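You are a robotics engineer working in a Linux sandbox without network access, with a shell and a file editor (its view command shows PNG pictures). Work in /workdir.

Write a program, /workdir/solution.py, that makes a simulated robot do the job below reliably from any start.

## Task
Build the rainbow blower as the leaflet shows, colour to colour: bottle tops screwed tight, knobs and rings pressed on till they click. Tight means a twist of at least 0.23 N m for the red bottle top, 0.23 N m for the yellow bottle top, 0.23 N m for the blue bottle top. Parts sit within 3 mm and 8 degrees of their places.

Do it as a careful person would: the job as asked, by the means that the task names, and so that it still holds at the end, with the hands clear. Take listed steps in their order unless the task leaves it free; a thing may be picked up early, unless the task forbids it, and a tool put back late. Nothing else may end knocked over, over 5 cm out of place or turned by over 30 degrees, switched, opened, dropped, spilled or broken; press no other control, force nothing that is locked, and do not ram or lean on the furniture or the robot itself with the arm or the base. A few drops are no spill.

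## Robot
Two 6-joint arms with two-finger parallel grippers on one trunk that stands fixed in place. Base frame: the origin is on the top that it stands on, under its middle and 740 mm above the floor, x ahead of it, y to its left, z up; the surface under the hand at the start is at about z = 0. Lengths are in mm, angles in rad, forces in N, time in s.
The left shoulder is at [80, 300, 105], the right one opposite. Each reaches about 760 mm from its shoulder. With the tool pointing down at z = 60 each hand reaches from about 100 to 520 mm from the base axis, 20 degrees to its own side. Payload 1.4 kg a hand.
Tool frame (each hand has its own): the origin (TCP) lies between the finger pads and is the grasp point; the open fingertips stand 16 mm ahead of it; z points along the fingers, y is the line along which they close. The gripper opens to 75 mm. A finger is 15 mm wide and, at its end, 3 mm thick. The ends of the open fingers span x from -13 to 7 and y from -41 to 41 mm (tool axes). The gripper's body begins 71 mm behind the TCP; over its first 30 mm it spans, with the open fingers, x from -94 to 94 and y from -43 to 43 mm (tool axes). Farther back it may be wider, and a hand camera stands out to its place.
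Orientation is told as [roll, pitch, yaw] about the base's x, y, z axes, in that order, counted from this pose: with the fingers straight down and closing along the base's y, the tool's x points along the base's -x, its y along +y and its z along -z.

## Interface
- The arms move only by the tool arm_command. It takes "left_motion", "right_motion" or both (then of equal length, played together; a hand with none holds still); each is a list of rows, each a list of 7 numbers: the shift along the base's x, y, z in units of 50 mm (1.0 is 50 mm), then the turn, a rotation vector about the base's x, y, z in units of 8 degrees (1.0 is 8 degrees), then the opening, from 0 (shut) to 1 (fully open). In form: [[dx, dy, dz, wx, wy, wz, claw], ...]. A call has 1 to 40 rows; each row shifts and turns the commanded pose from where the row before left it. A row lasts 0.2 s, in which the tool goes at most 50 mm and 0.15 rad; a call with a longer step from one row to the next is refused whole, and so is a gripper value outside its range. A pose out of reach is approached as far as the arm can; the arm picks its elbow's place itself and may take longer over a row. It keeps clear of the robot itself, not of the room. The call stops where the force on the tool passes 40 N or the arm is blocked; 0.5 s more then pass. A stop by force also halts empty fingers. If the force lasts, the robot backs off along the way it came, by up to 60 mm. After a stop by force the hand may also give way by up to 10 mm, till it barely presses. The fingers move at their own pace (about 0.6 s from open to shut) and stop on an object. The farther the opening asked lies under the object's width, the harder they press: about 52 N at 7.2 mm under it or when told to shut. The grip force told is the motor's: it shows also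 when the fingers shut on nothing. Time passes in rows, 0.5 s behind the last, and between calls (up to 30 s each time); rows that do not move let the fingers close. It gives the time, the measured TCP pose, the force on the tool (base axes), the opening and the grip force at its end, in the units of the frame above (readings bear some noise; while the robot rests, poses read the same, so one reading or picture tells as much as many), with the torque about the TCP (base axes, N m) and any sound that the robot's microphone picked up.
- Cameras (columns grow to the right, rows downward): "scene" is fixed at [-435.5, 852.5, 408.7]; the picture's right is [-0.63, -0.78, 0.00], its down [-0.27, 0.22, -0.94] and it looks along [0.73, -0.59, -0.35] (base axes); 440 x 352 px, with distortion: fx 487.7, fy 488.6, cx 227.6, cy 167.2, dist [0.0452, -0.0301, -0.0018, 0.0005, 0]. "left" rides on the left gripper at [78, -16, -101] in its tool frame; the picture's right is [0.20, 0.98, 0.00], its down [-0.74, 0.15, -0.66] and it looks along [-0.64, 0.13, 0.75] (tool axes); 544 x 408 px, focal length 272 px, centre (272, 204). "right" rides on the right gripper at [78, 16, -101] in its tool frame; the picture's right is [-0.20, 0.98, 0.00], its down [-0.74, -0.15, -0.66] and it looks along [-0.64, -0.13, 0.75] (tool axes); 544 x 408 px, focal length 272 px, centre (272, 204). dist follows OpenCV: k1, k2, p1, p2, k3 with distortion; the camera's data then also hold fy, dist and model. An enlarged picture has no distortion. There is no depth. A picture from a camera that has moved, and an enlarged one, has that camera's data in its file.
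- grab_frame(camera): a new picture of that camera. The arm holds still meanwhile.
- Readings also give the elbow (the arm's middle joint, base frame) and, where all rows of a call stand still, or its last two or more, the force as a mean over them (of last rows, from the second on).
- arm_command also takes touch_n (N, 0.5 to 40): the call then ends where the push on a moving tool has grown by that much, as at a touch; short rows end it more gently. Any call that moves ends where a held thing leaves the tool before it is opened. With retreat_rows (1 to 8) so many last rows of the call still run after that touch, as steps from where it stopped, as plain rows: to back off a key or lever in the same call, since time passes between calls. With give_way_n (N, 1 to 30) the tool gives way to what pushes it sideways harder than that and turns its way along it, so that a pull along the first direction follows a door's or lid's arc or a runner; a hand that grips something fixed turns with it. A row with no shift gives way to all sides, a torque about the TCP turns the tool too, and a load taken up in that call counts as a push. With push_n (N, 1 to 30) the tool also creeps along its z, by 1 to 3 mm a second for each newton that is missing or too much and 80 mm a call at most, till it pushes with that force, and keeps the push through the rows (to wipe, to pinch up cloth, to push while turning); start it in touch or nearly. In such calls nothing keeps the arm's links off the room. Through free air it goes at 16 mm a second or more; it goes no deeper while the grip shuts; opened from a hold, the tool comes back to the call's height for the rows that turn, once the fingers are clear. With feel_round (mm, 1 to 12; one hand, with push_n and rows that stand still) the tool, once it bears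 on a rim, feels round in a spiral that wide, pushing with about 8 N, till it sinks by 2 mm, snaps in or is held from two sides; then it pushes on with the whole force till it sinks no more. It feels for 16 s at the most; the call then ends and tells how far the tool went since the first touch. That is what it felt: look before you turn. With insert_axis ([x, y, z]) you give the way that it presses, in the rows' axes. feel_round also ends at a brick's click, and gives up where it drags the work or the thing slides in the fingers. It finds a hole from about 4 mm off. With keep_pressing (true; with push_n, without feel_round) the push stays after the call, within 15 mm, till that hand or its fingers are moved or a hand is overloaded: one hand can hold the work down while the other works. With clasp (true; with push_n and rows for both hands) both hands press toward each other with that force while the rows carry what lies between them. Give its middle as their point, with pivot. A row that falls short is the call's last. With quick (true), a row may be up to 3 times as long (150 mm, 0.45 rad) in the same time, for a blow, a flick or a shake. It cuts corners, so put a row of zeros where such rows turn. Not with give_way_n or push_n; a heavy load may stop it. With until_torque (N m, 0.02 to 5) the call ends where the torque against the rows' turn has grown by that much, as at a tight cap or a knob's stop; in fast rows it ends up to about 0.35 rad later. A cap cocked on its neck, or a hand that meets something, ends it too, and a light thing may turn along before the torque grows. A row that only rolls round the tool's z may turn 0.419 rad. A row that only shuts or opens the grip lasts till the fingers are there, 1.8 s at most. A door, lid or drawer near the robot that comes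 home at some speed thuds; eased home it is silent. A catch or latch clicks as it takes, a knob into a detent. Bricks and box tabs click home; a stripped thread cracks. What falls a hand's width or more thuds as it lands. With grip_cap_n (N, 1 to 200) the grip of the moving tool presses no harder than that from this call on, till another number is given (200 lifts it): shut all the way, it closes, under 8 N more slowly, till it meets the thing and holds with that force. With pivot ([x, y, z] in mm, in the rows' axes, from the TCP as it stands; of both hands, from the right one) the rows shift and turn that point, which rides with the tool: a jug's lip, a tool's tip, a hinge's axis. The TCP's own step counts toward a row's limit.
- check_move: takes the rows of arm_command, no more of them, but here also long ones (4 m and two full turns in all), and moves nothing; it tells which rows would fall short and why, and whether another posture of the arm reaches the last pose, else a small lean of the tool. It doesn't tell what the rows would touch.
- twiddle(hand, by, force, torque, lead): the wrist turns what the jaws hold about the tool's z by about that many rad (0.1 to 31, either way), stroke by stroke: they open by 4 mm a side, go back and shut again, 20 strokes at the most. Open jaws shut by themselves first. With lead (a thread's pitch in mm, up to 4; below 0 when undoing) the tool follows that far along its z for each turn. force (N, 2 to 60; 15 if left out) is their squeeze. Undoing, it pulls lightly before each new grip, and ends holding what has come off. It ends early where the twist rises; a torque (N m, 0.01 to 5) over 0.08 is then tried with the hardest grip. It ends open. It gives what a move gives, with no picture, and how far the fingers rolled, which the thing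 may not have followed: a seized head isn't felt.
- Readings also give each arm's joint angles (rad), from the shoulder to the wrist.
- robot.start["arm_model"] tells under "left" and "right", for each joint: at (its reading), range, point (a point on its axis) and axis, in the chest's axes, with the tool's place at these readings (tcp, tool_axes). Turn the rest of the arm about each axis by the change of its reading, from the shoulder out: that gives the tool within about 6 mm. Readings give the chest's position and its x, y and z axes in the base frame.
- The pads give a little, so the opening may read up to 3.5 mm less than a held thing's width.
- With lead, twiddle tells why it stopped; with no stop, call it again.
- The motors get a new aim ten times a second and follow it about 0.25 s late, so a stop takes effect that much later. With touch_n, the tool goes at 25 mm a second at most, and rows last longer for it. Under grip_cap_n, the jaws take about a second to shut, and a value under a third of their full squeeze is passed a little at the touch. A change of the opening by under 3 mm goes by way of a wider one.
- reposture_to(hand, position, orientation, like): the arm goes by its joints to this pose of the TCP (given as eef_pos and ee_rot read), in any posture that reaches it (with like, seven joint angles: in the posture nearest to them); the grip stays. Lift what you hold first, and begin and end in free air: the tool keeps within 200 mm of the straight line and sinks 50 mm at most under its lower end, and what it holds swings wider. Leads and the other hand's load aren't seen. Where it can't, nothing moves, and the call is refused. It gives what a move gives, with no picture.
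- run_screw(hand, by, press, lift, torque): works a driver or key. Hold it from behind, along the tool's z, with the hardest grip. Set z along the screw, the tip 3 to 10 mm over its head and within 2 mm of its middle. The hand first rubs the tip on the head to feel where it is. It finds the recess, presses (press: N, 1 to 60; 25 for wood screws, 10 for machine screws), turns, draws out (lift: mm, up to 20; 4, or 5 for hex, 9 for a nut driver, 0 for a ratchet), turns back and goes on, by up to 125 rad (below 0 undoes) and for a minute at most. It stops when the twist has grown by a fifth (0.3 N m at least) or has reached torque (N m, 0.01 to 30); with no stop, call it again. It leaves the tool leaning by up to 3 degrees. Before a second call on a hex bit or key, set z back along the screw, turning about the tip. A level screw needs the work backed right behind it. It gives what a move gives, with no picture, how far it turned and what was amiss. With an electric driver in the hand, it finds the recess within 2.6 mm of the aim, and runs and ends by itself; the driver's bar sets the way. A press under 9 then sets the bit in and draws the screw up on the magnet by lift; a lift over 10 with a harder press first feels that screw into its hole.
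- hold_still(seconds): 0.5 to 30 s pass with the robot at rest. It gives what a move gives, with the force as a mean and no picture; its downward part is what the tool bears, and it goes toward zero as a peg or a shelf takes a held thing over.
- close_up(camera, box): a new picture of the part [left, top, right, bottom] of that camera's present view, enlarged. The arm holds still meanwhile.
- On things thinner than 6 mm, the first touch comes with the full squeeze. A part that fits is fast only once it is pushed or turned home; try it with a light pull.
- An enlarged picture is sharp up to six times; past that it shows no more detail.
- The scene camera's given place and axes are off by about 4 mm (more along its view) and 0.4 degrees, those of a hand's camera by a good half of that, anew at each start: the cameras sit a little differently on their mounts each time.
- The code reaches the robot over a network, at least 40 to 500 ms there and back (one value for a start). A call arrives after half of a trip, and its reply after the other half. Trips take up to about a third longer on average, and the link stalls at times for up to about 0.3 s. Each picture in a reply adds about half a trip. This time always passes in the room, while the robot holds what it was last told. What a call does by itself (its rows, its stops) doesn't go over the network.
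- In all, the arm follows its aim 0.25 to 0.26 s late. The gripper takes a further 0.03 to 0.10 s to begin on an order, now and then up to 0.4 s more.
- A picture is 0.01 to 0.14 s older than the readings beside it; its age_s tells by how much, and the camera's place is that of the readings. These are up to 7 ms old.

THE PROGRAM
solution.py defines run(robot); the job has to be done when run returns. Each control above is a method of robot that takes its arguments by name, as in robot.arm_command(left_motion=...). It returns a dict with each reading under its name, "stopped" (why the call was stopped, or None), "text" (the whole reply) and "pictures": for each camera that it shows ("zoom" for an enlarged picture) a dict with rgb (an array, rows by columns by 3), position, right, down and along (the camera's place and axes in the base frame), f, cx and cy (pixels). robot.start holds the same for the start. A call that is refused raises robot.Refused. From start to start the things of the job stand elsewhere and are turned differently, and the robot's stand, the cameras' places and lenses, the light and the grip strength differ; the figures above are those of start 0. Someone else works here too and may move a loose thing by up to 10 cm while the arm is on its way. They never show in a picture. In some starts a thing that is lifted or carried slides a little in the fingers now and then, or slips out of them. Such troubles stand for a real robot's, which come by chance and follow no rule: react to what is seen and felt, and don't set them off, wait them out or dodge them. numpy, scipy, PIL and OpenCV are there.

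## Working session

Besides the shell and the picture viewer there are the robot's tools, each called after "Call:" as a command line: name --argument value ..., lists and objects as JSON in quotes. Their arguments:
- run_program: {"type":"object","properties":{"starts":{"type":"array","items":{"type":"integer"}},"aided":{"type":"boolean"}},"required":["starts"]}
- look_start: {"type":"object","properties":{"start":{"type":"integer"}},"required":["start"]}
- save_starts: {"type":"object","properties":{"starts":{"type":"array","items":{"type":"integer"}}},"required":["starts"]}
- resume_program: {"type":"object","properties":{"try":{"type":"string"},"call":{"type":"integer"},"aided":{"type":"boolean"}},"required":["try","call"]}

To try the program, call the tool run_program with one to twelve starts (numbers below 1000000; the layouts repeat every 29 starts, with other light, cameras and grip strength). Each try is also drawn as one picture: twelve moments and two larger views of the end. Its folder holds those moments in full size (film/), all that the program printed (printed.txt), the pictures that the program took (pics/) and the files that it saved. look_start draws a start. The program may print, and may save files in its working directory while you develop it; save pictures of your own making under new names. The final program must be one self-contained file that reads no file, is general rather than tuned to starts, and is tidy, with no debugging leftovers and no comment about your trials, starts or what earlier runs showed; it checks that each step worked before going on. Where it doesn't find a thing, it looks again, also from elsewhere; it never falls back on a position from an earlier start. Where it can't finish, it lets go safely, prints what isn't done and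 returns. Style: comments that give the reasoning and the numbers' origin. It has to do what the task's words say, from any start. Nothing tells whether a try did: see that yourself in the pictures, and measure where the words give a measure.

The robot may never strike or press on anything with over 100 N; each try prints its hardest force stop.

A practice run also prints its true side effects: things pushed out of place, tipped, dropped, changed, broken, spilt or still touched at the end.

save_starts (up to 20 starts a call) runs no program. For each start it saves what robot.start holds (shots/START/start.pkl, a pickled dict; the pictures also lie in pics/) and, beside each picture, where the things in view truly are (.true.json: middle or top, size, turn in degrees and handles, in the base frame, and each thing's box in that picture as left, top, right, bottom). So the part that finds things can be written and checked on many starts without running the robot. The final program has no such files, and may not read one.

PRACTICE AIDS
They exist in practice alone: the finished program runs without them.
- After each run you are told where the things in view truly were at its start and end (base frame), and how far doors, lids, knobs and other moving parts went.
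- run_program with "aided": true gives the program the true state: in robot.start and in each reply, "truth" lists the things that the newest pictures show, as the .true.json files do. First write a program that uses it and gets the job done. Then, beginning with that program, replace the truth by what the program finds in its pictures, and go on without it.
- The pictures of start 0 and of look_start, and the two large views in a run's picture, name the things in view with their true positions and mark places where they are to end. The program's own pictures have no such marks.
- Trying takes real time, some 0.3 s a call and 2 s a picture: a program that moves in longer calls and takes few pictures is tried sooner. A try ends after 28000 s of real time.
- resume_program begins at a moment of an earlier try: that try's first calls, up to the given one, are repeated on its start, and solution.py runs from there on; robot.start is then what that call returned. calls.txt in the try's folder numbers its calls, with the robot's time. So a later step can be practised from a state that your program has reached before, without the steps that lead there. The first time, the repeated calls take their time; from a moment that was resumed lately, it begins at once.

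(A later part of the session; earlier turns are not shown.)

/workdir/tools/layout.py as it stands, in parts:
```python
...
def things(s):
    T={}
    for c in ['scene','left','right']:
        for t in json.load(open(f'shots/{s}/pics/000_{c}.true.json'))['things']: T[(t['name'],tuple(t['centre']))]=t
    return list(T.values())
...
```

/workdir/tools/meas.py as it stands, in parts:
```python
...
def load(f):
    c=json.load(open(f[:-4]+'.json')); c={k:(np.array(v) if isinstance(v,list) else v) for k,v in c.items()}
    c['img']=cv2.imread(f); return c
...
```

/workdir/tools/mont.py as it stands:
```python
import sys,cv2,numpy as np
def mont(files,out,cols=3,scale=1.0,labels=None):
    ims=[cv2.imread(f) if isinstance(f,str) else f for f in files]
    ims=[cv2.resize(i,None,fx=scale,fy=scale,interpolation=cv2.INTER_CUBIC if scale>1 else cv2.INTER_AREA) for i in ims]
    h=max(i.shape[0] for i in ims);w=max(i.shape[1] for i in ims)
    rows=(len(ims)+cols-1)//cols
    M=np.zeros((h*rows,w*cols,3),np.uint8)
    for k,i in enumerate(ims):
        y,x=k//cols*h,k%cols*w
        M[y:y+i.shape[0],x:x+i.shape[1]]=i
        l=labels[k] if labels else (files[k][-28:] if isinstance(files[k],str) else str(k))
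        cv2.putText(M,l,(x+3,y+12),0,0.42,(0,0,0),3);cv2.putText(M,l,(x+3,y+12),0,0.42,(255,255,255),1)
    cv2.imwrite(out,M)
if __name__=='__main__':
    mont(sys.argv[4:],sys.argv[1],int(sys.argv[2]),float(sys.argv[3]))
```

View /workdir/view/a.png

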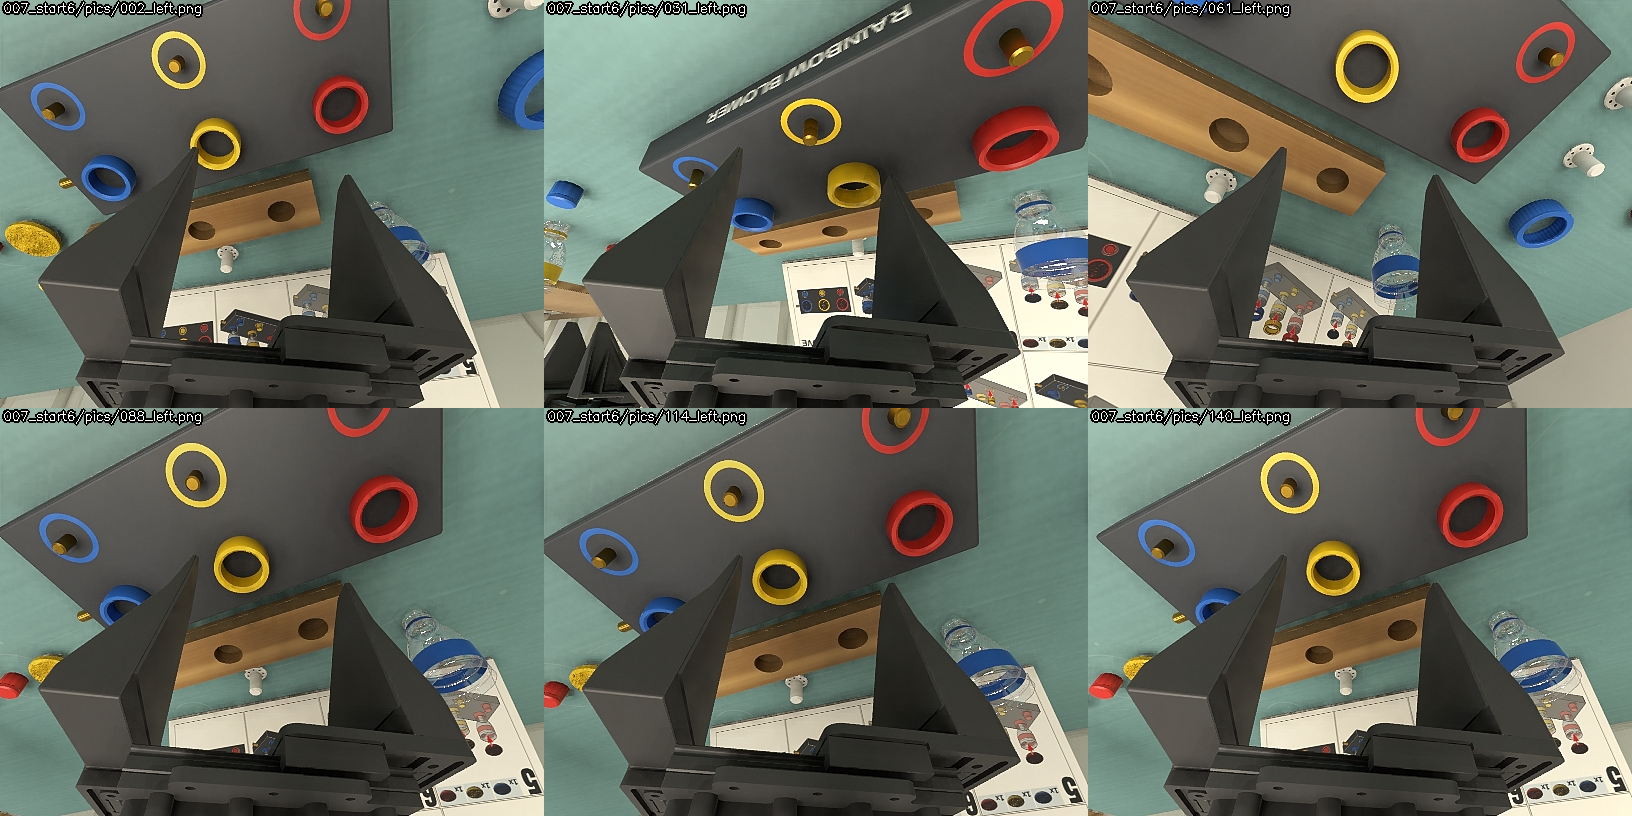

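View /workdir/view/b.png

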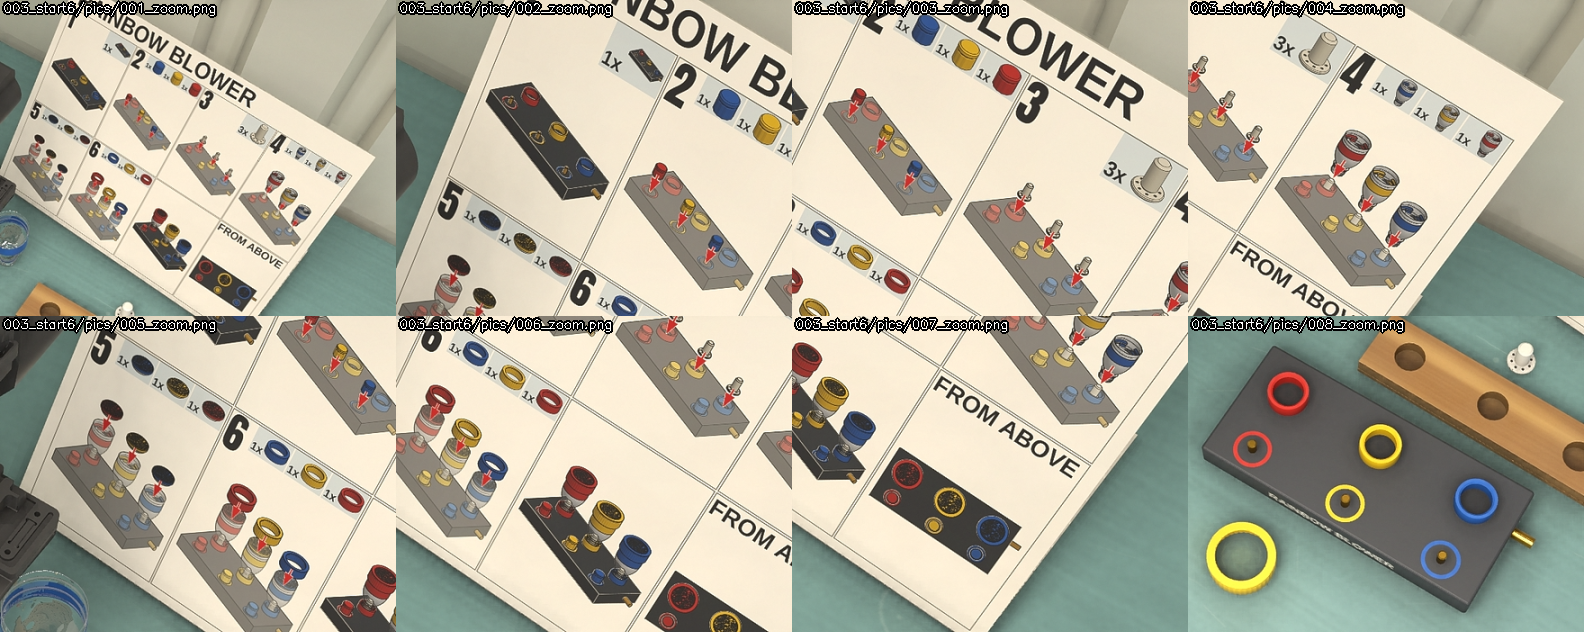

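```bash
cd /workdir; cat runs/010_start0/pics/014_left.json; echo; cat runs/010_start0/pics/015_zoom.json; echo; python3 - <<'E'
import pickle,numpy as np,json
s=pickle.load(open('shots/0/start.pkl','rb'))
print({k:(v if k!='rgb' else v.shape) for k,v in s['pictures']['left'].items()})
L=[json.loads(l) for l in open('runs/007_start6/log.jsonl')]
print(L[2]['text']);print(L[3]['text']);print({k:v for k,v in L[2].items() if k!='text'})
E
python3 tools/mont.py view/a.png 2 1.6 runs/010_start0/pics/011_left.png runs/010_start0/pics/014_left.png runs/010_start0/pics/018_left.png runs/010_start0/pics/021_left.png
```

```text
{"position": [164.9, 521.6, 222.7], "right": [0.2867, 0.9548, 0.0788], "down": [0.9051, -0.297, 0.3042], "along": [0.3139, -0.016, -0.9493], "f": 271.9, "cx": 272.0, "cy": 204.0, "age_s": 0.033}
{"position": [164.9, 521.6, 222.7], "right": [0.2867, 0.9548, 0.0788], "down": [0.9051, -0.297, 0.3042], "along": [0.3139, -0.016, -0.9493], "f": 591.7, "cx": 265.5, "cy": 226.8, "age_s": 0.036}
{'position': array([321. , 280.3, 217.6]), 'right': array([-0.2044,  0.9789, -0.0037]), 'down': array([0.7469, 0.1584, 0.6459]), 'along': array([ 0.6329,  0.1293, -0.7634]), 'f': 271.9, 'cx': 272.0, 'cy': 204.0, 'age_s': 0.033, 'rgb': (408, 544, 3)}
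time_s: 4.6
left_eef_pos: [339.3, 148.5, 129.2]
left_ee_rot: [0.002, 0.003, 0.37]
left_force: [2.7, -2.0, 1.0]
left_mean force: [3.22, -1.58, 1.42]
left_torque: [0.02, 0.03, 0.0]
left_opening: 75.2
left_gripper_force: 0.1
left_joint angles: [0.398, 0.297, 0.0, 1.47, 1.381, 1.569, 0.768]
left_elbow: [150.4, 263.7, 357.2]
right_eef_pos: [396.1, -295.7, 124.0]
right_ee_rot: [0.007, 0.031, 0.0]
right_force: [0.3, 0.0, 0.3]
right_mean force: [-0.01, 0.47, 0.08]
right_torque: [-0.01, 0.01, 0.01]
right_opening: 74.8
right_gripper_force: 0.0
right_joint angles: [0.009, 0.457, 0.0, 1.271, 1.445, 1.564, 0.007]
right_elbow: [197.8, -299.2, 344.6]
left joints allow a turn about the tool's z of: [2.967, -1.222]
chest position: [-0.0, -0.1, 105.1]
chest axes: [[1.0, 0.0, 0.0], [0.0, 1.0, 0.0], [0.0, 0.0, 1.0]]
taken
{'stopped': None, 'time_s': 4.6, 'left_eef_pos': [339.3, 148.5, 129.2], 'left_ee_rot': [0.002, 0.003, 0.37], 'left_force': [2.7, -2.0, 1.0], 'left_mean force': [3.22, -1.58, 1.42], 'left_torque': [0.02, 0.03, 0.0], 'left_opening': 75.2, 'left_gripper_force': 0.1, 'left_joint angles': [0.398, 0.297, 0.0, 1.47, 1.381, 1.569, 0.768], 'left_elbow': [150.4, 263.7, 357.2], 'right_eef_pos': [396.1, -295.7, 124.0], 'right_ee_rot': [0.007, 0.031, 0.0], 'right_force': [0.3, 0.0, 0.3], 'right_mean force': [-0.01, 0.47, 0.08], 'right_torque': [-0.01, 0.01, 0.01], 'right_opening': 74.8, 'right_gripper_force': 0.0, 'right_joint angles': [0.009, 0.457, 0.0, 1.271, 1.445, 1.564, 0.007], 'right_elbow': [197.8, -299.2, 344.6], "left joints allow a turn about the tool's z of": [2.967, -1.222], 'chest position': [-0.0, -0.1, 105.1], 'chest axes': [[1.0, 0.0, 0.0], [0.0, 1.0, 0.0], [0.0, 0.0, 1.0]], 'call': 'arm_command', 'n': 3, 'tag': '', 'pic': 1, 'real': 1.773979902267456, 'args': {}, 'cmd':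 {'left': [[340.0, 150.0, 130.0], [[-0.9283469919005943, -0.37171475976764445, 0.0], [-0.37171475976764445, 0.9283469919005944, 0.0], [0.0, 0.0, -1.0]]], 'right': [[396.2, -295.9, 124.0], [[-0.9995195384788089, 0.00021696347362483177, -0.030994275696645656], [0.0, 0.9999755001000413, 0.006999942833473391], [0.03099503507190413, 0.0069965796302913705, -0.9994950503501097]]]}}
```

View /workdir/view/a.png

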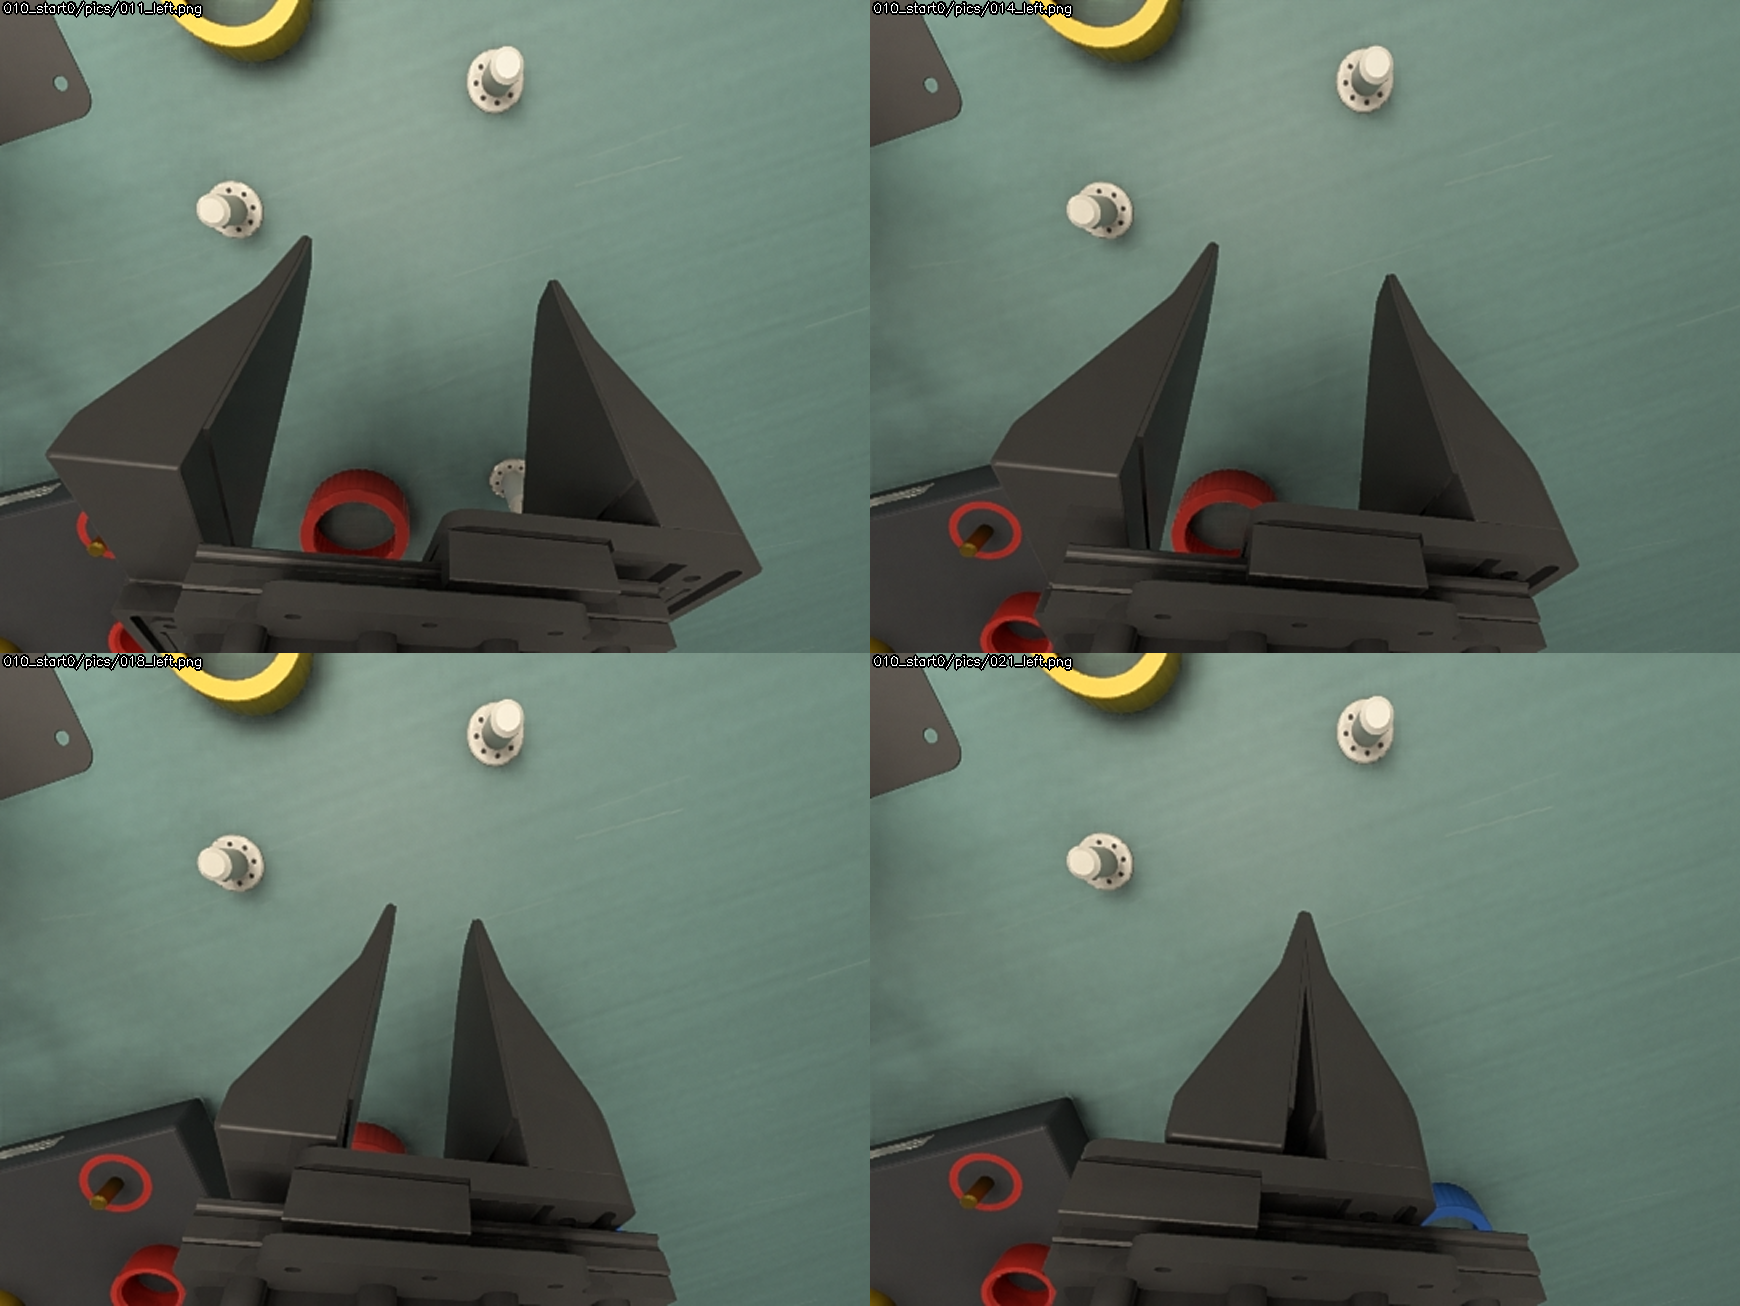

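```bash
cd /workdir; mkdir -p src; cat > src/00_head.py <<'E'
"""Builds the rainbow blower: knobs, check valves, bottle tops, terry pads, clamp rings.

The joint readings put a hand several millimetres and degrees beside its true place, while the
parts fit within about one millimetre. So the program
  1. looks over the table with both hand cameras, fits a shape model to every part it sees, and
     works out each arm's reading errors from how these sightings agree (World);
  2. fetches the parts in the leaflet's order along paths checked against that map (Planner);
  3. measures the held part and its seat in one and the same picture, where the arm's errors
     cancel, joins them by feel, and looks again to confirm the result (Builder).

Lengths are in mm and angles in rad. A pose is a 4 x 4 matrix. The "hand frame" is the tool frame
turned over: origin at the TCP, z up the fingers, y along their closing line, x away from the
camera. A hand that points straight down and looks ahead therefore has the base's axes.
"""
import cv2
import numpy as np
from scipy.spatial.transform import Rotation

X, Y, Z = 0, 1, 2
DEG = np.pi / 180


class Trouble(Exception):
    """A step didn't work; the text says what was seen or felt."""


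# ---------------------------------------------------------------------------------------------
# Poses
# ---------------------------------------------------------------------------------------------

def norm(v):
    return np.linalg.norm(v, axis=-1)


def unit(v):
    v = np.asarray(v, float)
    return v / np.maximum(norm(v), 1e-12)[..., None]


def shift(x=0., y=0., z=0.):
    """The pose (or stack of poses) that only shifts."""
    x, y, z = np.broadcast_arrays(x, y, z)
    pose = np.tile(np.eye(4), x.shape + (1, 1))
    pose[..., X, 3], pose[..., Y, 3], pose[..., Z, 3] = x, y, z
    return pose


def about(axis, angle):
    """The pose (or stack of poses) that only turns about X, Y or Z."""
    angle = np.asarray(angle, float)
    i, j = (axis + 1) % 3, (axis + 2) % 3
    pose = np.tile(np.eye(4), angle.shape + (1, 1))
    pose[..., i, i] = pose[..., j, j] = np.cos(angle)
    pose[..., j, i] = np.sin(angle)
    pose[..., i, j] = -np.sin(angle)
    return pose


def make_pose(axes, place):
    pose = np.eye(4)
    pose[:3, :3], pose[:3, 3] = Rotation.from_matrix(axes).as_matrix(), place
    return pose


def inverse(pose):
    return np.linalg.inv(pose)


def apply(pose, points):
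    return points @ np.swapaxes(pose[..., :3, :3], -1, -2) + (
        pose[:3, 3] if pose.ndim == 2 else pose[..., None, :3, 3])


def gap(start, end):
    """Shift and rotation vector, in the outer axes, that take one pose to another."""
    turn = Rotation.from_matrix(end[..., :3, :3] @ np.swapaxes(start[..., :3, :3], -1, -2))
    return np.concatenate([end[..., :3, 3] - start[..., :3, 3], turn.as_rotvec()], -1)


def nudge(pose, step):
    """The opposite of gap: the pose after such a shift and turn."""
    turned = Rotation.from_rotvec(step[3:]).as_matrix() @ pose[:3, :3]
    return make_pose(turned, pose[:3, 3] + step[:3])


def with_axis(pose, axis):
    """The pose after the least turn that lays its z along the axis."""
    normal = np.cross(pose[:3, Z], axis)
    angle = np.arctan2(norm(normal), pose[:3, Z] @ axis)
    return nudge(pose, np.r_[0, 0, 0, unit(normal) * angle])


def tilt(pose):
    return np.arccos(np.clip(pose[Z, Z], -1, 1))


def heading(pose):
    return np.arctan2(pose[..., Y, X], pose[..., X, X])


def wrap(angle):
    return (angle + np.pi) % (2 * np.pi) - np.pi


E
cat > src/10_kin.py <<'E'
# ---------------------------------------------------------------------------------------------
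# The arm's geometry (link lengths and joint ranges as in robot.start["arm_model"])
# ---------------------------------------------------------------------------------------------

FOOT = {'left': np.array([60., 300., 0.]), 'right': np.array([60., -300., 0.])}
SHOULDER_OUT, SHOULDER_UP, UPPER_ARM, FOREARM, WRIST_DROP = 20., 105., 264., 252.2, 74.
FOREARM_KINK = 0.2402                     # between the elbow's reading and the forearm's line
WRIST = np.array([44., 0., 166.3])        # where the last two axes meet, in the hand frame
JOINT_LOW = np.array([-2.5, -1.536, 0.035, -1.536, -1.536, -2.059])
JOINT_HIGH = np.array([2.5, 2.059, 3.054, 1.536, 1.536, 2.059])
TOOL_TO_HAND = np.diag([-1., 1., -1., 1.])
FULL_OPENING = 75.


def links(side, q):
    """Poses of upper arm, forearm, both wrist links and hand for joint angles q[..., 6]."""
    upper = (shift(*FOOT[side]) @ about(Z, q[..., 0]) @ shift(SHOULDER_OUT, 0, SHOULDER_UP)
             @ about(Y, q[..., 1]))
    fore = upper @ shift(z=UPPER_ARM) @ about(Y, q[..., 2] - FOREARM_KINK)
    pitch = fore @ shift(z=FOREARM) @ about(Y, q[..., 3] + FOREARM_KINK - np.pi)
    yaw = pitch @ shift(z=-WRIST_DROP) @ about(X, q[..., 4])
    return upper, fore, pitch, yaw, yaw @ about(Z, q[..., 5]) @ shift(*-WRIST)


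def hand_pose(side, q):
    return links(side, q)[-1]


def joints_for(side, pose):
    """Joint angles (elbow up) for hand poses; not a number where the wrist is out of reach."""
    wrist = pose[..., :3, :3] @ WRIST + pose[..., :3, 3] - FOOT[side]
    swing = np.arctan2(wrist[..., Y], wrist[..., X])
    rest = about(Z, -swing) @ pose
    pitch = np.arctan2(rest[..., X, Z], rest[..., Z, Z])
    yaw = -np.arcsin(np.clip(rest[..., Y, Z], -1, 1))
    roll = np.arctan2(rest[..., Y, X], rest[..., Y, Y])
    out = norm(wrist[..., :2]) + WRIST_DROP * np.sin(pitch) - SHOULDER_OUT
    up = wrist[..., Z] + WRIST_DROP * np.cos(pitch) - SHOULDER_UP
    cosine = (out ** 2 + up ** 2 - UPPER_ARM ** 2 - FOREARM ** 2) / (2 * UPPER_ARM * FOREARM)
    bend = np.arccos(np.where(abs(cosine) < 1, cosine, np.nan))
    shoulder = np.arctan2(out, up) - np.arctan2(FOREARM * np.sin(bend),
                                                UPPER_ARM + FOREARM * np.cos(bend))
    elbow = bend + FOREARM_KINK
    return np.stack([swing, shoulder, elbow, pitch + np.pi - shoulder - elbow, yaw, roll], -1)


def joint_room(q):
    """How far the tightest joint is from its limit; negative for a pose out of reach.

    A nearly straight elbow counts as a limit too, as small shifts need large turns there."""
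    room = np.minimum(q - JOINT_LOW, JOINT_HIGH - q).min(-1)
    return np.nan_to_num(np.minimum(room, q[..., 2] - FOREARM_KINK - 0.3), nan=-1.)


E
cat > /tmp/t.py <<'E'
exec(open('/workdir/src/00_head.py').read()+open('/workdir/src/10_kin.py').read())
import json,pickle
L=[json.loads(l) for l in open('/workdir/runs/007_start6/log.jsonl')]
e=[]
for r in L:
    if 'left_eef_pos' in r:
        T=make_pose(Rotation.from_euler('xyz',r['left_ee_rot']).as_matrix(),r['left_eef_pos'])
        q=joints_for('left',T);j=np.array(r['left_joint angles'])[[0,1,3,4,5,6]]*[-1,1,1,1,1,1]-[0,0,0,0,np.pi/2,0]
        e.append(np.r_[q-j,gap(T,hand_pose('left',q))])
e=np.array(e);print(e.mean(0).round(4),e.std(0).round(4))
s=pickle.load(open('/workdir/shots/0/start.pkl','rb'))
def campose(c): return make_pose(np.array([c['right'],c['down'],c['along']]).T,c['position'])
m=s['arm_model']['left'];H=make_pose(np.array(m['tool_axes']).T,np.array(m['tcp'])+[0,0,105])@TOOL_TO_HAND
M=inverse(H)@campose(s['pictures']['left']);print(M.round(3))
op=np.array([75,52.5,24,0])
P={'Ltip':(-1,[(307,237),(343,243),(391,252),(431,259)]),'Lknee':(-1,[(262,286),(303,293),(360,303),(411,312)]),'Ls1':(-1,[(76,414),(146,423),(233,431),(309,440)]),'Ls2':(-1,[(47,454),(122,463),(215,473),(296,484)]),'Lin':(-1,[(180,467),(249,476),(337,485),(416,497)]),'Lpad':(-1,[(207,430),(272,436),(350,447),(425,455)]),
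'Rtip':(1,[(554,281),(520,275),(477,267),(437,259)]),'Rknee':(1,[(594,340),(562,337),(507,326),(461,319)]),'Rs1':(1,[(709,466),(665,466),(603,456),(546,458)]),'Rs2':(1,[(762,570),(708,567),(635,560),(560,553)])}
for k,(sg,uv) in P.items():
    A=np.zeros((3,3));b=np.zeros(3)
    for o,u in zip(op,uv):
        d=unit(M[:3,:3]@np.r_[(np.array(u)/1.6-[272,204])/271.9,1]);c=M[:3,3]-[0,sg*o/2,0];N=np.eye(3)-np.outer(d,d);A+=N;b+=N@c
    print(k,np.linalg.solve(A,b).round(1))
E
python3 /tmp/t.py
```

```text
[ 0.     -0.0001 -0.      0.     -0.0001 -0.     -0.      0.     -0.
  0.      0.      0.    ] [0.0007 0.0009 0.0011 0.001  0.0004 0.0007 0.     0.     0.     0.
 0.     0.    ]
[[ -0.202   0.739   0.642 -78.255]
 [  0.979   0.152   0.133 -16.376]
 [  0.      0.656  -0.755 100.156]
 [  0.      0.      0.      1.   ]]
Ltip [ -7.5  -3.3 -14.3]
Lknee [-7.8 -8.7 12.7]
Ls1 [ -9.9 -25.2  55.7]
Ls2 [ -8.8 -25.7  62.9]
Lin [-10.2  -6.   63.6]
Lpad [-10.   -4.8  55.9]
Rtip [ -8.7  -1.3 -12.4]
Rknee [-9.   5.  14.4]
Rs1 [-6.9 21.7 49.8]
Rs2 [-9.5 19.1 70.9]
```

```bash
cd /workdir; cat > src/20_arm.py <<'E'
# ---------------------------------------------------------------------------------------------
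# Moving an arm
# ---------------------------------------------------------------------------------------------

# What is unknown about an arm, and its likely size: six joint offsets, the sag of shoulder and
# elbow under the arm's weight, and the shift and turn of the camera on its mount.
ERROR_SIZE = np.r_[[1.5 * DEG] * 6, [0.4 * DEG] * 2, 1.5, 1.5, 2.5, [0.25 * DEG] * 3]
# A joint rests about this far behind its command, on the side that it came from.
FRICTION_LAG = np.array([4., 8., 6., 6., 5., 8.]) / 1000
ROW_SHIFT, ROW_TURN, MOST_ROWS = 50., 8 * DEG, 40       # units and limit of arm_command


def camera_pose(picture):
    return make_pose(np.array([picture[k] for k in ('right', 'down', 'along')]).T,
                     picture['position'])


class Arm:
    """One arm. Its methods take true poses and joint angles, and allow for the reading errors."""

    def __init__(self, robot, side):
        self.robot, self.side = robot, side
        model = robot.start['arm_model'][side]
        hand = make_pose(np.array(model['tool_axes']).T, model['tcp']) @ TOOL_TO_HAND
        self.mount = inverse(shift(z=SHOULDER_UP) @ hand) @ camera_pose(robot.start['pictures'][side])
        self.error = np.zeros(len(ERROR_SIZE))
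        self.held = None                   # the Thing in the fingers ...
        self.grasp = None                  # ... and its pose in the hand frame
        self.claw = 1.
        self.take_readings(robot.start)
        self.forget_command()

    def take_readings(self, reply):
        self.reply = reply
        axes = Rotation.from_euler('xyz', reply[self.side + '_ee_rot']).as_matrix()
        self.read = joints_for(self.side, make_pose(axes, reply[self.side + '_eef_pos']))
        self.opening = reply[self.side + '_opening']

    def forget_command(self):
        """After a stop, or a call that steers by itself, the robot goes on from where it is."""
        self.command = self.read.copy()
        self.strain = np.zeros(6)          # how much of each joint's friction is taken up

    def true_joints(self, read, error=None):
        error = self.error if error is None else error
        fore = np.sin(read[..., 1] + read[..., 2] - FOREARM_KINK)
        q = read + error[..., :6]
        q[..., 1] += error[..., 6] * (np.sin(read[..., 1]) + fore - 1.3)
        q[..., 2] += error[..., 7] * (fore - 0.9)
        return q

    def read_joints(self, q):
        return q - (self.true_joints(q - self.error[:6]) - (q - self.error[:6]))

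    @property
    def joints(self):
        return self.true_joints(self.read)

    @property
    def pose(self):
        return hand_pose(self.side, self.joints)

    def true_mount(self, error=None):
        e = self.error if error is None else error
        return (self.mount @ shift(e[..., 8], e[..., 9], e[..., 10])
                @ about(X, e[..., 11]) @ about(Y, e[..., 12]) @ about(Z, e[..., 13]))

    def camera(self, read, error=None):
        return hand_pose(self.side, self.true_joints(read, error)) @ self.true_mount(error)

    def play(self, commands, rest=0, **options):
        """Sends joint commands as one row each, then rest rows that stand still."""
        commands = np.vstack([self.command, *commands])
        commands = np.vstack([commands] + [commands[-1]] * max(rest, 2 - len(commands)))
        for first in range(0, len(commands) - 1, MOST_ROWS):
            part = commands[first:first + MOST_ROWS + 1]
            poses = hand_pose(self.side, part)
            steps = gap(poses[:-1], poses[1:]) / np.repeat([ROW_SHIFT, ROW_TURN], 3)
            rows = [step + [self.claw] for step in steps.tolist()]
            before, ordered = self.read, self.command
            self.take_readings(self.robot.arm_command(**{self.side + '_motion': rows}, **options))
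            if self.reply['stopped']:
                self.forget_command()
                break
            self.command = part[-1].copy()
            # A joint that has moved drags its full lag; one that hasn't has taken up a part.
            last_way = part[-1] - part[max(0, len(part) - rest - 4)]
            self.strain = np.clip(self.strain + self.command - ordered - (self.read - before),
                                  -FRICTION_LAG, FRICTION_LAG)
            moved = (abs(self.read - before) > 0.002) | (abs(last_way) > 3 * FRICTION_LAG)
            way = np.where(abs(last_way) > 3 * FRICTION_LAG, last_way, self.read - before)
            self.strain[moved] = (np.sign(way) * FRICTION_LAG)[moved]
        return self.reply

    def rows_along(self, corners, speed):
        """Joint commands along straight lines in joint space, at speed in mm/s at the most."""
        commands = []
        for start, end in zip(corners[:-1], corners[1:]):
            fine = hand_pose(self.side, np.linspace(start, end, 9))
            steps = gap(fine[:-1], fine[1:])
            count = 8 * max(norm(steps[:, :3]).max() / (0.2 * speed), norm(steps[:, 3:]).max() / 0.135)
            commands += list(np.linspace(start, end, max(1, int(np.ceil(count))) + 1)[1:])
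        return commands

    def travel(self, corners, speed=220.):
        """A free move through corners in joint space; it ends a few millimetres off."""
        corners = [self.command] + [self.read_joints(q) for q in corners]
        self.play(self.rows_along(corners, speed), rest=1)
        if self.reply['stopped']:
            raise Trouble(f'the {self.side} arm was stopped: {self.reply["stopped"]}')


E
cat > tools/devwrap.py <<'E'


# ---- development only: log every call, and the program's prints, to files ----
import json as _json, time as _time, builtins as _bi, traceback as _tb
_log = None
_clock = [0., 0]
def print(*a, **k):
    _bi.print(f'[{_clock[1]:4d} {_clock[0]:6.1f}]', *a, file=_out, flush=True)
def note(*a):
    print('  .', *[np.round(x, 2).tolist() if isinstance(x, np.ndarray) else round(x, 2) if isinstance(x, float) else x for x in a])
class _Proxy:
    def __init__(s, r):
        s._r = r; s.start = r.start; s.Refused = r.Refused; s.truth = {}
        s._f = open('log.jsonl', 'w')
    def __getattr__(s, name):
        def call(**k):
            t = _time.time(); r = getattr(s._r, name)(**k); _clock[1] += 1
            _clock[0] = r.get('time_s', _clock[0])
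            d = {a: b for a, b in r.items() if a not in ('pictures',)}
            d['pics'] = {c: {a: b for a, b in p.items() if a != 'rgb'} for c, p in (r.get('pictures') or {}).items()}
            for c, p in (r.get('pictures') or {}).items():
                cv2.imwrite(f'p{_clock[1]:04d}.png', np.ascontiguousarray(p['rgb'][..., ::-1]))
            d.update(call=name, n=_clock[1], real=_time.time() - t, args=k)
            s._f.write(_json.dumps(d, default=lambda o: o.tolist()) + '\n'); s._f.flush()
            if 'truth' in r: s.truth = r['truth']
            return r
        return call
_run = run
def run(robot):
    global _out
    _out = open('out.txt', 'w')
    import pickle
    pickle.dump(robot.start, open('start.pkl', 'wb'))
    t = _time.time(); c = _time.process_time()
    try:
        _run(_Proxy(robot))
    except Exception:
        print(_tb.format_exc()); _bi.print(_tb.format_exc()[-600:])
    _bi.print('real %.0f cpu %.0f sim %.0f calls %d' % (_time.time() - t, _time.process_time() - c, *_clock))
E
cat > tools/mk.sh <<'E'
#!/bin/bash
# dev build: modules (+ optional experiment file) + logging wrapper
cd /workdir; cat src/*.py $1 tools/devwrap.py > solution.py; python3 -c "import ast;ast.parse(open('solution.py').read())"; wc -l solution.py
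E
chmod +x tools/mk.sh
cat > tools/lib.py <<'E'
import glob,json,pickle,sys
sys.path.insert(0,'/workdir/tools')
exec(compile(''.join(open(f).read() for f in sorted(glob.glob('/workdir/src/*.py'))),'/tmp/all.py','exec'))
open('/tmp/all.py','w').write(''.join(open(f).read() for f in sorted(glob.glob('/workdir/src/*.py'))))
from mont import mont
np.set_printoptions(precision=2,suppress=True,linewidth=170)
def note(*a): print('  .', *[np.round(x, 2).tolist() if isinstance(x, np.ndarray) else round(x, 2) if isinstance(x, float) else x for x in a])
class Fake:
    def __init__(s,start): s.start=start
def load_run(d):
    L=[json.loads(l) for l in open(d+'/log.jsonl')]
    return pickle.load(open(d+'/start.pkl','rb')),L
def picture(d,r):
    p=dict(list(r['pics'].values())[0]);p['rgb']=cv2.imread(f"{d}/p{r['n']:04d}.png")[...,::-1];return p
E
cat > /tmp/t.py <<'E'
exec(open('/workdir/tools/lib.py').read())
s=pickle.load(open('/workdir/shots/0/start.pkl','rb'))
A={k:Arm(Fake(s),k) for k in FOOT}
# survey as joint poses: swing, shoulder, elbow, lean (outward pitch of the hand), roll
def mk(side,sw,r,z,lean,roll):
    sg=1 if side=='left' else -1
    W=shift(*FOOT[side])@about(Z,sg*sw*DEG)@shift(r,0,z)@about(Y,-lean*DEG)@about(Z,sg*roll*DEG)@shift(*-WRIST)
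    return joints_for(side,W)
S=[(0,380,370,15,0),(0,400,340,5,50),(0,330,340,0,100),(0,230,340,0,110),(0,220,340,0,0),(-10,280,340,0,-100),(-20,380,360,10,-45),(-50,400,360,15,45),(-50,330,340,0,-10),(-50,300,340,0,-100),(-50,290,330,0,100)]
g=np.stack(np.meshgrid(np.arange(800,-60,-4.),np.arange(800,-800,-4.),indexing='ij'),-1);P=np.concatenate([g,np.full(g.shape[:2]+(1,),10.)],-1)
cov=np.zeros(g.shape[:2])
for side in FOOT:
    for v in S:
        q=mk(side,*v);C=A[side].camera(q);
        if side=='left':print(v,q,joint_room(q).round(2),hand_pose(side,q)[:3,3],C[:3,3])
        d=apply(inverse(C),P);uv=d[...,:2]/d[...,2:]*272+[272,204]
        ok=(d[...,2]>0)&(uv>20).all(-1)&(uv[...,0]<524)&(uv[...,1]<300)&(norm(d)<520)&~(uv[...,1]>150+abs(uv[...,0]-272)*1.3)
        cov+=ok
im=cv2.applyColorMap(np.uint8(np.clip(cov*32,0,255)),cv2.COLORMAP_JET);im[cov==0]=0
from layout import things
for st in range(22):
    for t in things(st):
        if t['size'][0]<70: cv2.circle(im,(int((800-t['centre'][1])/4),int((800-t['centre'][0])/4)),1,(255,255,255),-1)
cv2.imwrite('/workdir/view/a.png',cv2.resize(im,None,fx=3,fy=3,interpolation=0))
E
python3 /tmp/t.py
```

```text
(0, 380, 370, 15, 0) [ 0.    0.42  1.    1.46 -0.    0.  ] 0.08 [440.54 300.   197.98] [339.03 283.62 274.47]
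(0, 400, 340, 5, 50) [ 0.    0.54  0.94  1.57 -0.    0.87] -0.04 [446.32 266.29 171.87] [399.98 195.82 268.35]
(0, 330, 340, 0, 100) [ 0.    0.24  1.36  1.54 -0.    1.75] -0.01 [397.64 256.67 173.7 ] [427.36 182.45 273.86]
(0, 230, 340, 0, 110) [ 0.   -0.14  1.76  1.52 -0.    1.92] 0.02 [305.05 258.65 173.7 ] [347.2  190.72 273.86]
(0, 220, 340, 0, 0) [ 0.   -0.18  1.79  1.53 -0.    0.  ] 0.01 [236.  300.  173.7] [157.74 283.62 273.86]
(-10, 280, 340, 0, -100) [-0.17  0.05  1.59  1.51 -0.   -1.75] 0.02 [350.8  292.72 173.7 ] [362.17 371.86 273.86]
(-20, 380, 360, 10, -45) [-0.35  0.43  1.02  1.51 -0.   -0.79] 0.02 [426.07 199.87 190.82] [362.77 269.47 277.84]
(-50, 400, 360, 15, 45) [-0.87  0.5   0.92  1.46 -0.    0.79] 0.08 [301.63 -36.37 191.31] [206.54 -27.14 276.73]
(-50, 330, 340, 0, -10) [-0.87  0.24  1.36  1.54 -0.   -0.17] -0.01 [250.12  85.31 173.7 ] [196.81 144.89 273.86]
(-50, 300, 340, 0, -100) [-0.87  0.12  1.5   1.52 -0.   -1.75] 0.02 [290.94  92.19 173.7 ] [350.52 145.5  273.86]
(-50, 290, 330, 0, 100) [-0.87  0.08  1.59  1.47 -0.    1.75] 0.06 [218.13  44.14 163.7 ] [180.37 -26.33 263.86]
```

View /workdir/view/a.png

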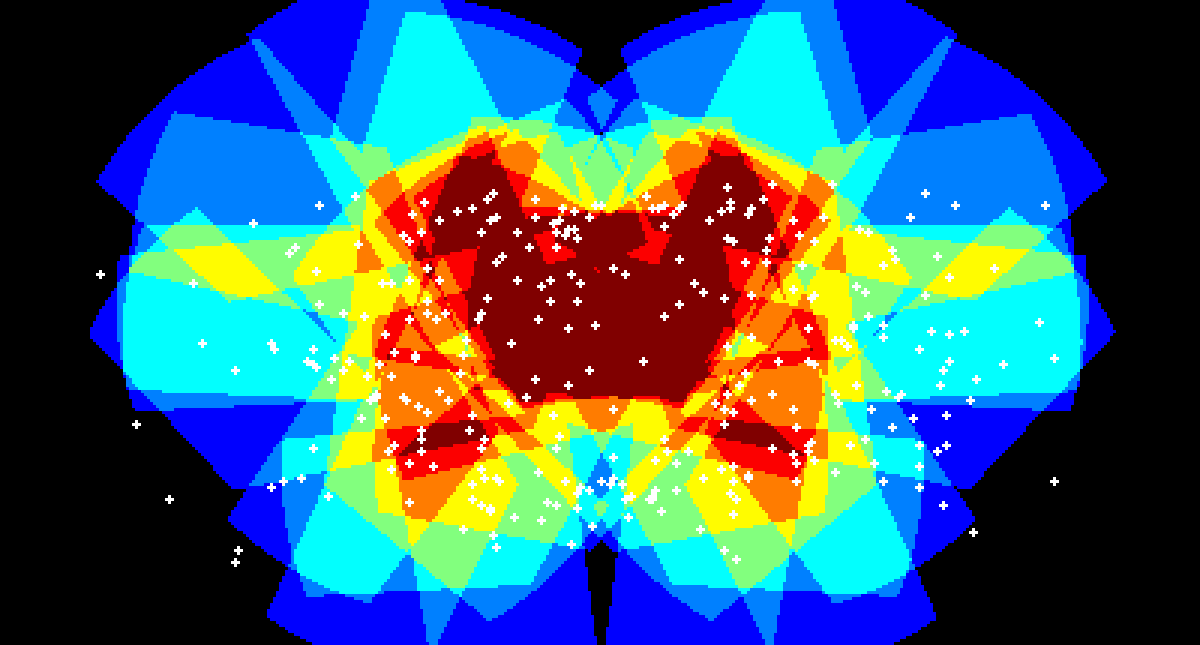

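```bash
cd /workdir; cat > exp/e1.py <<'E'
def mk(side,sw,r,z,lean,roll):
    sg=1 if side=='left' else -1
    return joints_for(side,shift(*FOOT[side])@about(Z,sg*sw*DEG)@shift(r,0,z)@about(Y,-lean*DEG)@about(Z,sg*roll*DEG)@shift(*-WRIST))
S=[(0,410,350,20,0),(0,380,335,8,50),(0,290,330,0,105),(-50,290,330,0,100),(-50,410,350,18,45),(-50,340,325,0,-10),(-50,300,330,0,-100),(-10,280,330,0,-100),(-20,380,355,12,-45),(0,220,330,0,0)]
O=[(35,340,325,0,10),(45,260,330,0,80),(0,220,330,0,0)]
def run(robot):
    A={k:Arm(robot,k) for k in FOOT}
    ys=np.mean([t['centre'][1] for t in robot.start['truth'] if t['name']=='air box'] or [0]) if isinstance(robot.start['truth'],list) else 0
    for side,a in A.items():
        a.claw=0.
        for v in S:
            a.travel([mk(side,*v)]);robot.grab_frame(camera=side)
        if (ys if side=='left' else -ys)>-60:
            for v in O:
                a.travel([mk(side,*v)])
                if v[0]: robot.grab_frame(camera=side)
E
tools/mk.sh exp/e1.py; python3 - <<'E'
import json
L=[json.loads(l) for l in open('/workdir/runs/010_start0/log.jsonl')]
print([type(r.get('truth')) for r in L][:5]); print([r['truth'] for r in L if r.get('truth')][:1])
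E
```

```text
325 solution.py
[<class 'list'>, <class 'list'>, <class 'list'>, <class 'list'>, <class 'list'>]
[[{'name': 'air box', 'centre': [309.0, 223.0, 23.0], 'size': [290.0, 120.0, 46.0], 'yaw': -94.0, 'tilt': 0, 'foot_top_z': [0.0, 46.0]}, {'name': 'check valve', 'centre': [152.0, 439.0, 14.0], 'size': [27.0, 27.0, 28.0], 'yaw': -10.0, 'tilt': 0, 'foot_top_z': [0.0, 28.0]}, {'name': 'red terry pad', 'centre': [261.0, -152.0, 7.0], 'size': [52.0, 52.0, 13.0], 'yaw': 54.0, 'tilt': 0, 'foot_top_z': [0.0, 13.0]}, {'name': 'check valve', 'centre': [135.0, 576.0, 14.0], 'size': [27.0, 27.0, 28.0], 'yaw': 124.0, 'tilt': 0, 'foot_top_z': [0.0, 28.0]}, {'name': 'yellow terry pad', 'centre': [421.0, -127.0, 7.0], 'size': [52.0, 52.0, 13.0], 'yaw': -45.0, 'tilt': 0, 'foot_top_z': [0.0, 13.0]}, {'name': 'check valve', 'centre': [343.0, 529.0, 14.0], 'size': [27.0, 27.0, 28.0], 'yaw': 175.0, 'tilt': 0, 'foot_top_z': [0.0, 28.0]}, {'name': 'blue terry pad', 'centre': [540.0, 328.0, 7.0], 'size': [52.0, 52.0, 13.0], 'yaw': 107.0, 'tilt': 0, 'foot_top_z': [0.0, 13.0]}, {'name': 'red tap knob', 'centre': [189.0, -19.0, 10.0], 'size': [24.0, 24.0, 20.0], 'yaw': -176.0, 'tilt': 0, 'foot_top_z': [0.0, 20.0]}, {'name': 'red bottle top', 'centre': [174.0, 278.0, 42.0], 'size': [53.0, 53.0, 84.0], 'yaw': -159.0, 'tilt': 0, 'foot_top_z': [0.0, 84.0]}, {'name': 'red clamp ring', 'centre': [335.0, 436.0, 11.0], 'size': [60.0, 60.0, 21.0], 'yaw': -141.0, 'tilt': 0, 'foot_top_z': [0.0, 21.0]}, {'name': 'yellow tap knob', 'centre': [317.0, -59.0, 10.0], 'size': [24.0, 24.0, 20.0], 'yaw': -84.0, 'tilt': 0, 'foot_top_z': [0.0, 20.0]}, {'name': 'yellow bottle top', 'centre': [124.0, 31.0, 42.0], 'size': [53.0, 53.0, 84.0], 'yaw': 133.0, 'tilt': 0, 'foot_top_z': [0.0, 84.0]}, {'name': 'yellow clamp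 ring', 'centre': [67.0, 481.0, 11.0], 'size': [60.0, 60.0, 21.0], 'yaw': 15.0, 'tilt': 0, 'foot_top_z': [0.0, 21.0]}, {'name': 'blue tap knob', 'centre': [110.0, -39.0, 10.0], 'size': [24.0, 24.0, 20.0], 'yaw': 144.0, 'tilt': 0, 'foot_top_z': [0.0, 20.0]}, {'name': 'blue bottle top', 'centre': [484.0, 31.0, 42.0], 'size': [53.0, 53.0, 84.0], 'yaw': 80.0, 'tilt': 0, 'foot_top_z': [0.0, 84.0]}, {'name': 'blue clamp ring', 'centre': [422.0, 543.0, 11.0], 'size': [60.0, 60.0, 21.0], 'yaw': 27.0, 'tilt': 0, 'foot_top_z': [0.0, 21.0]}]]
```

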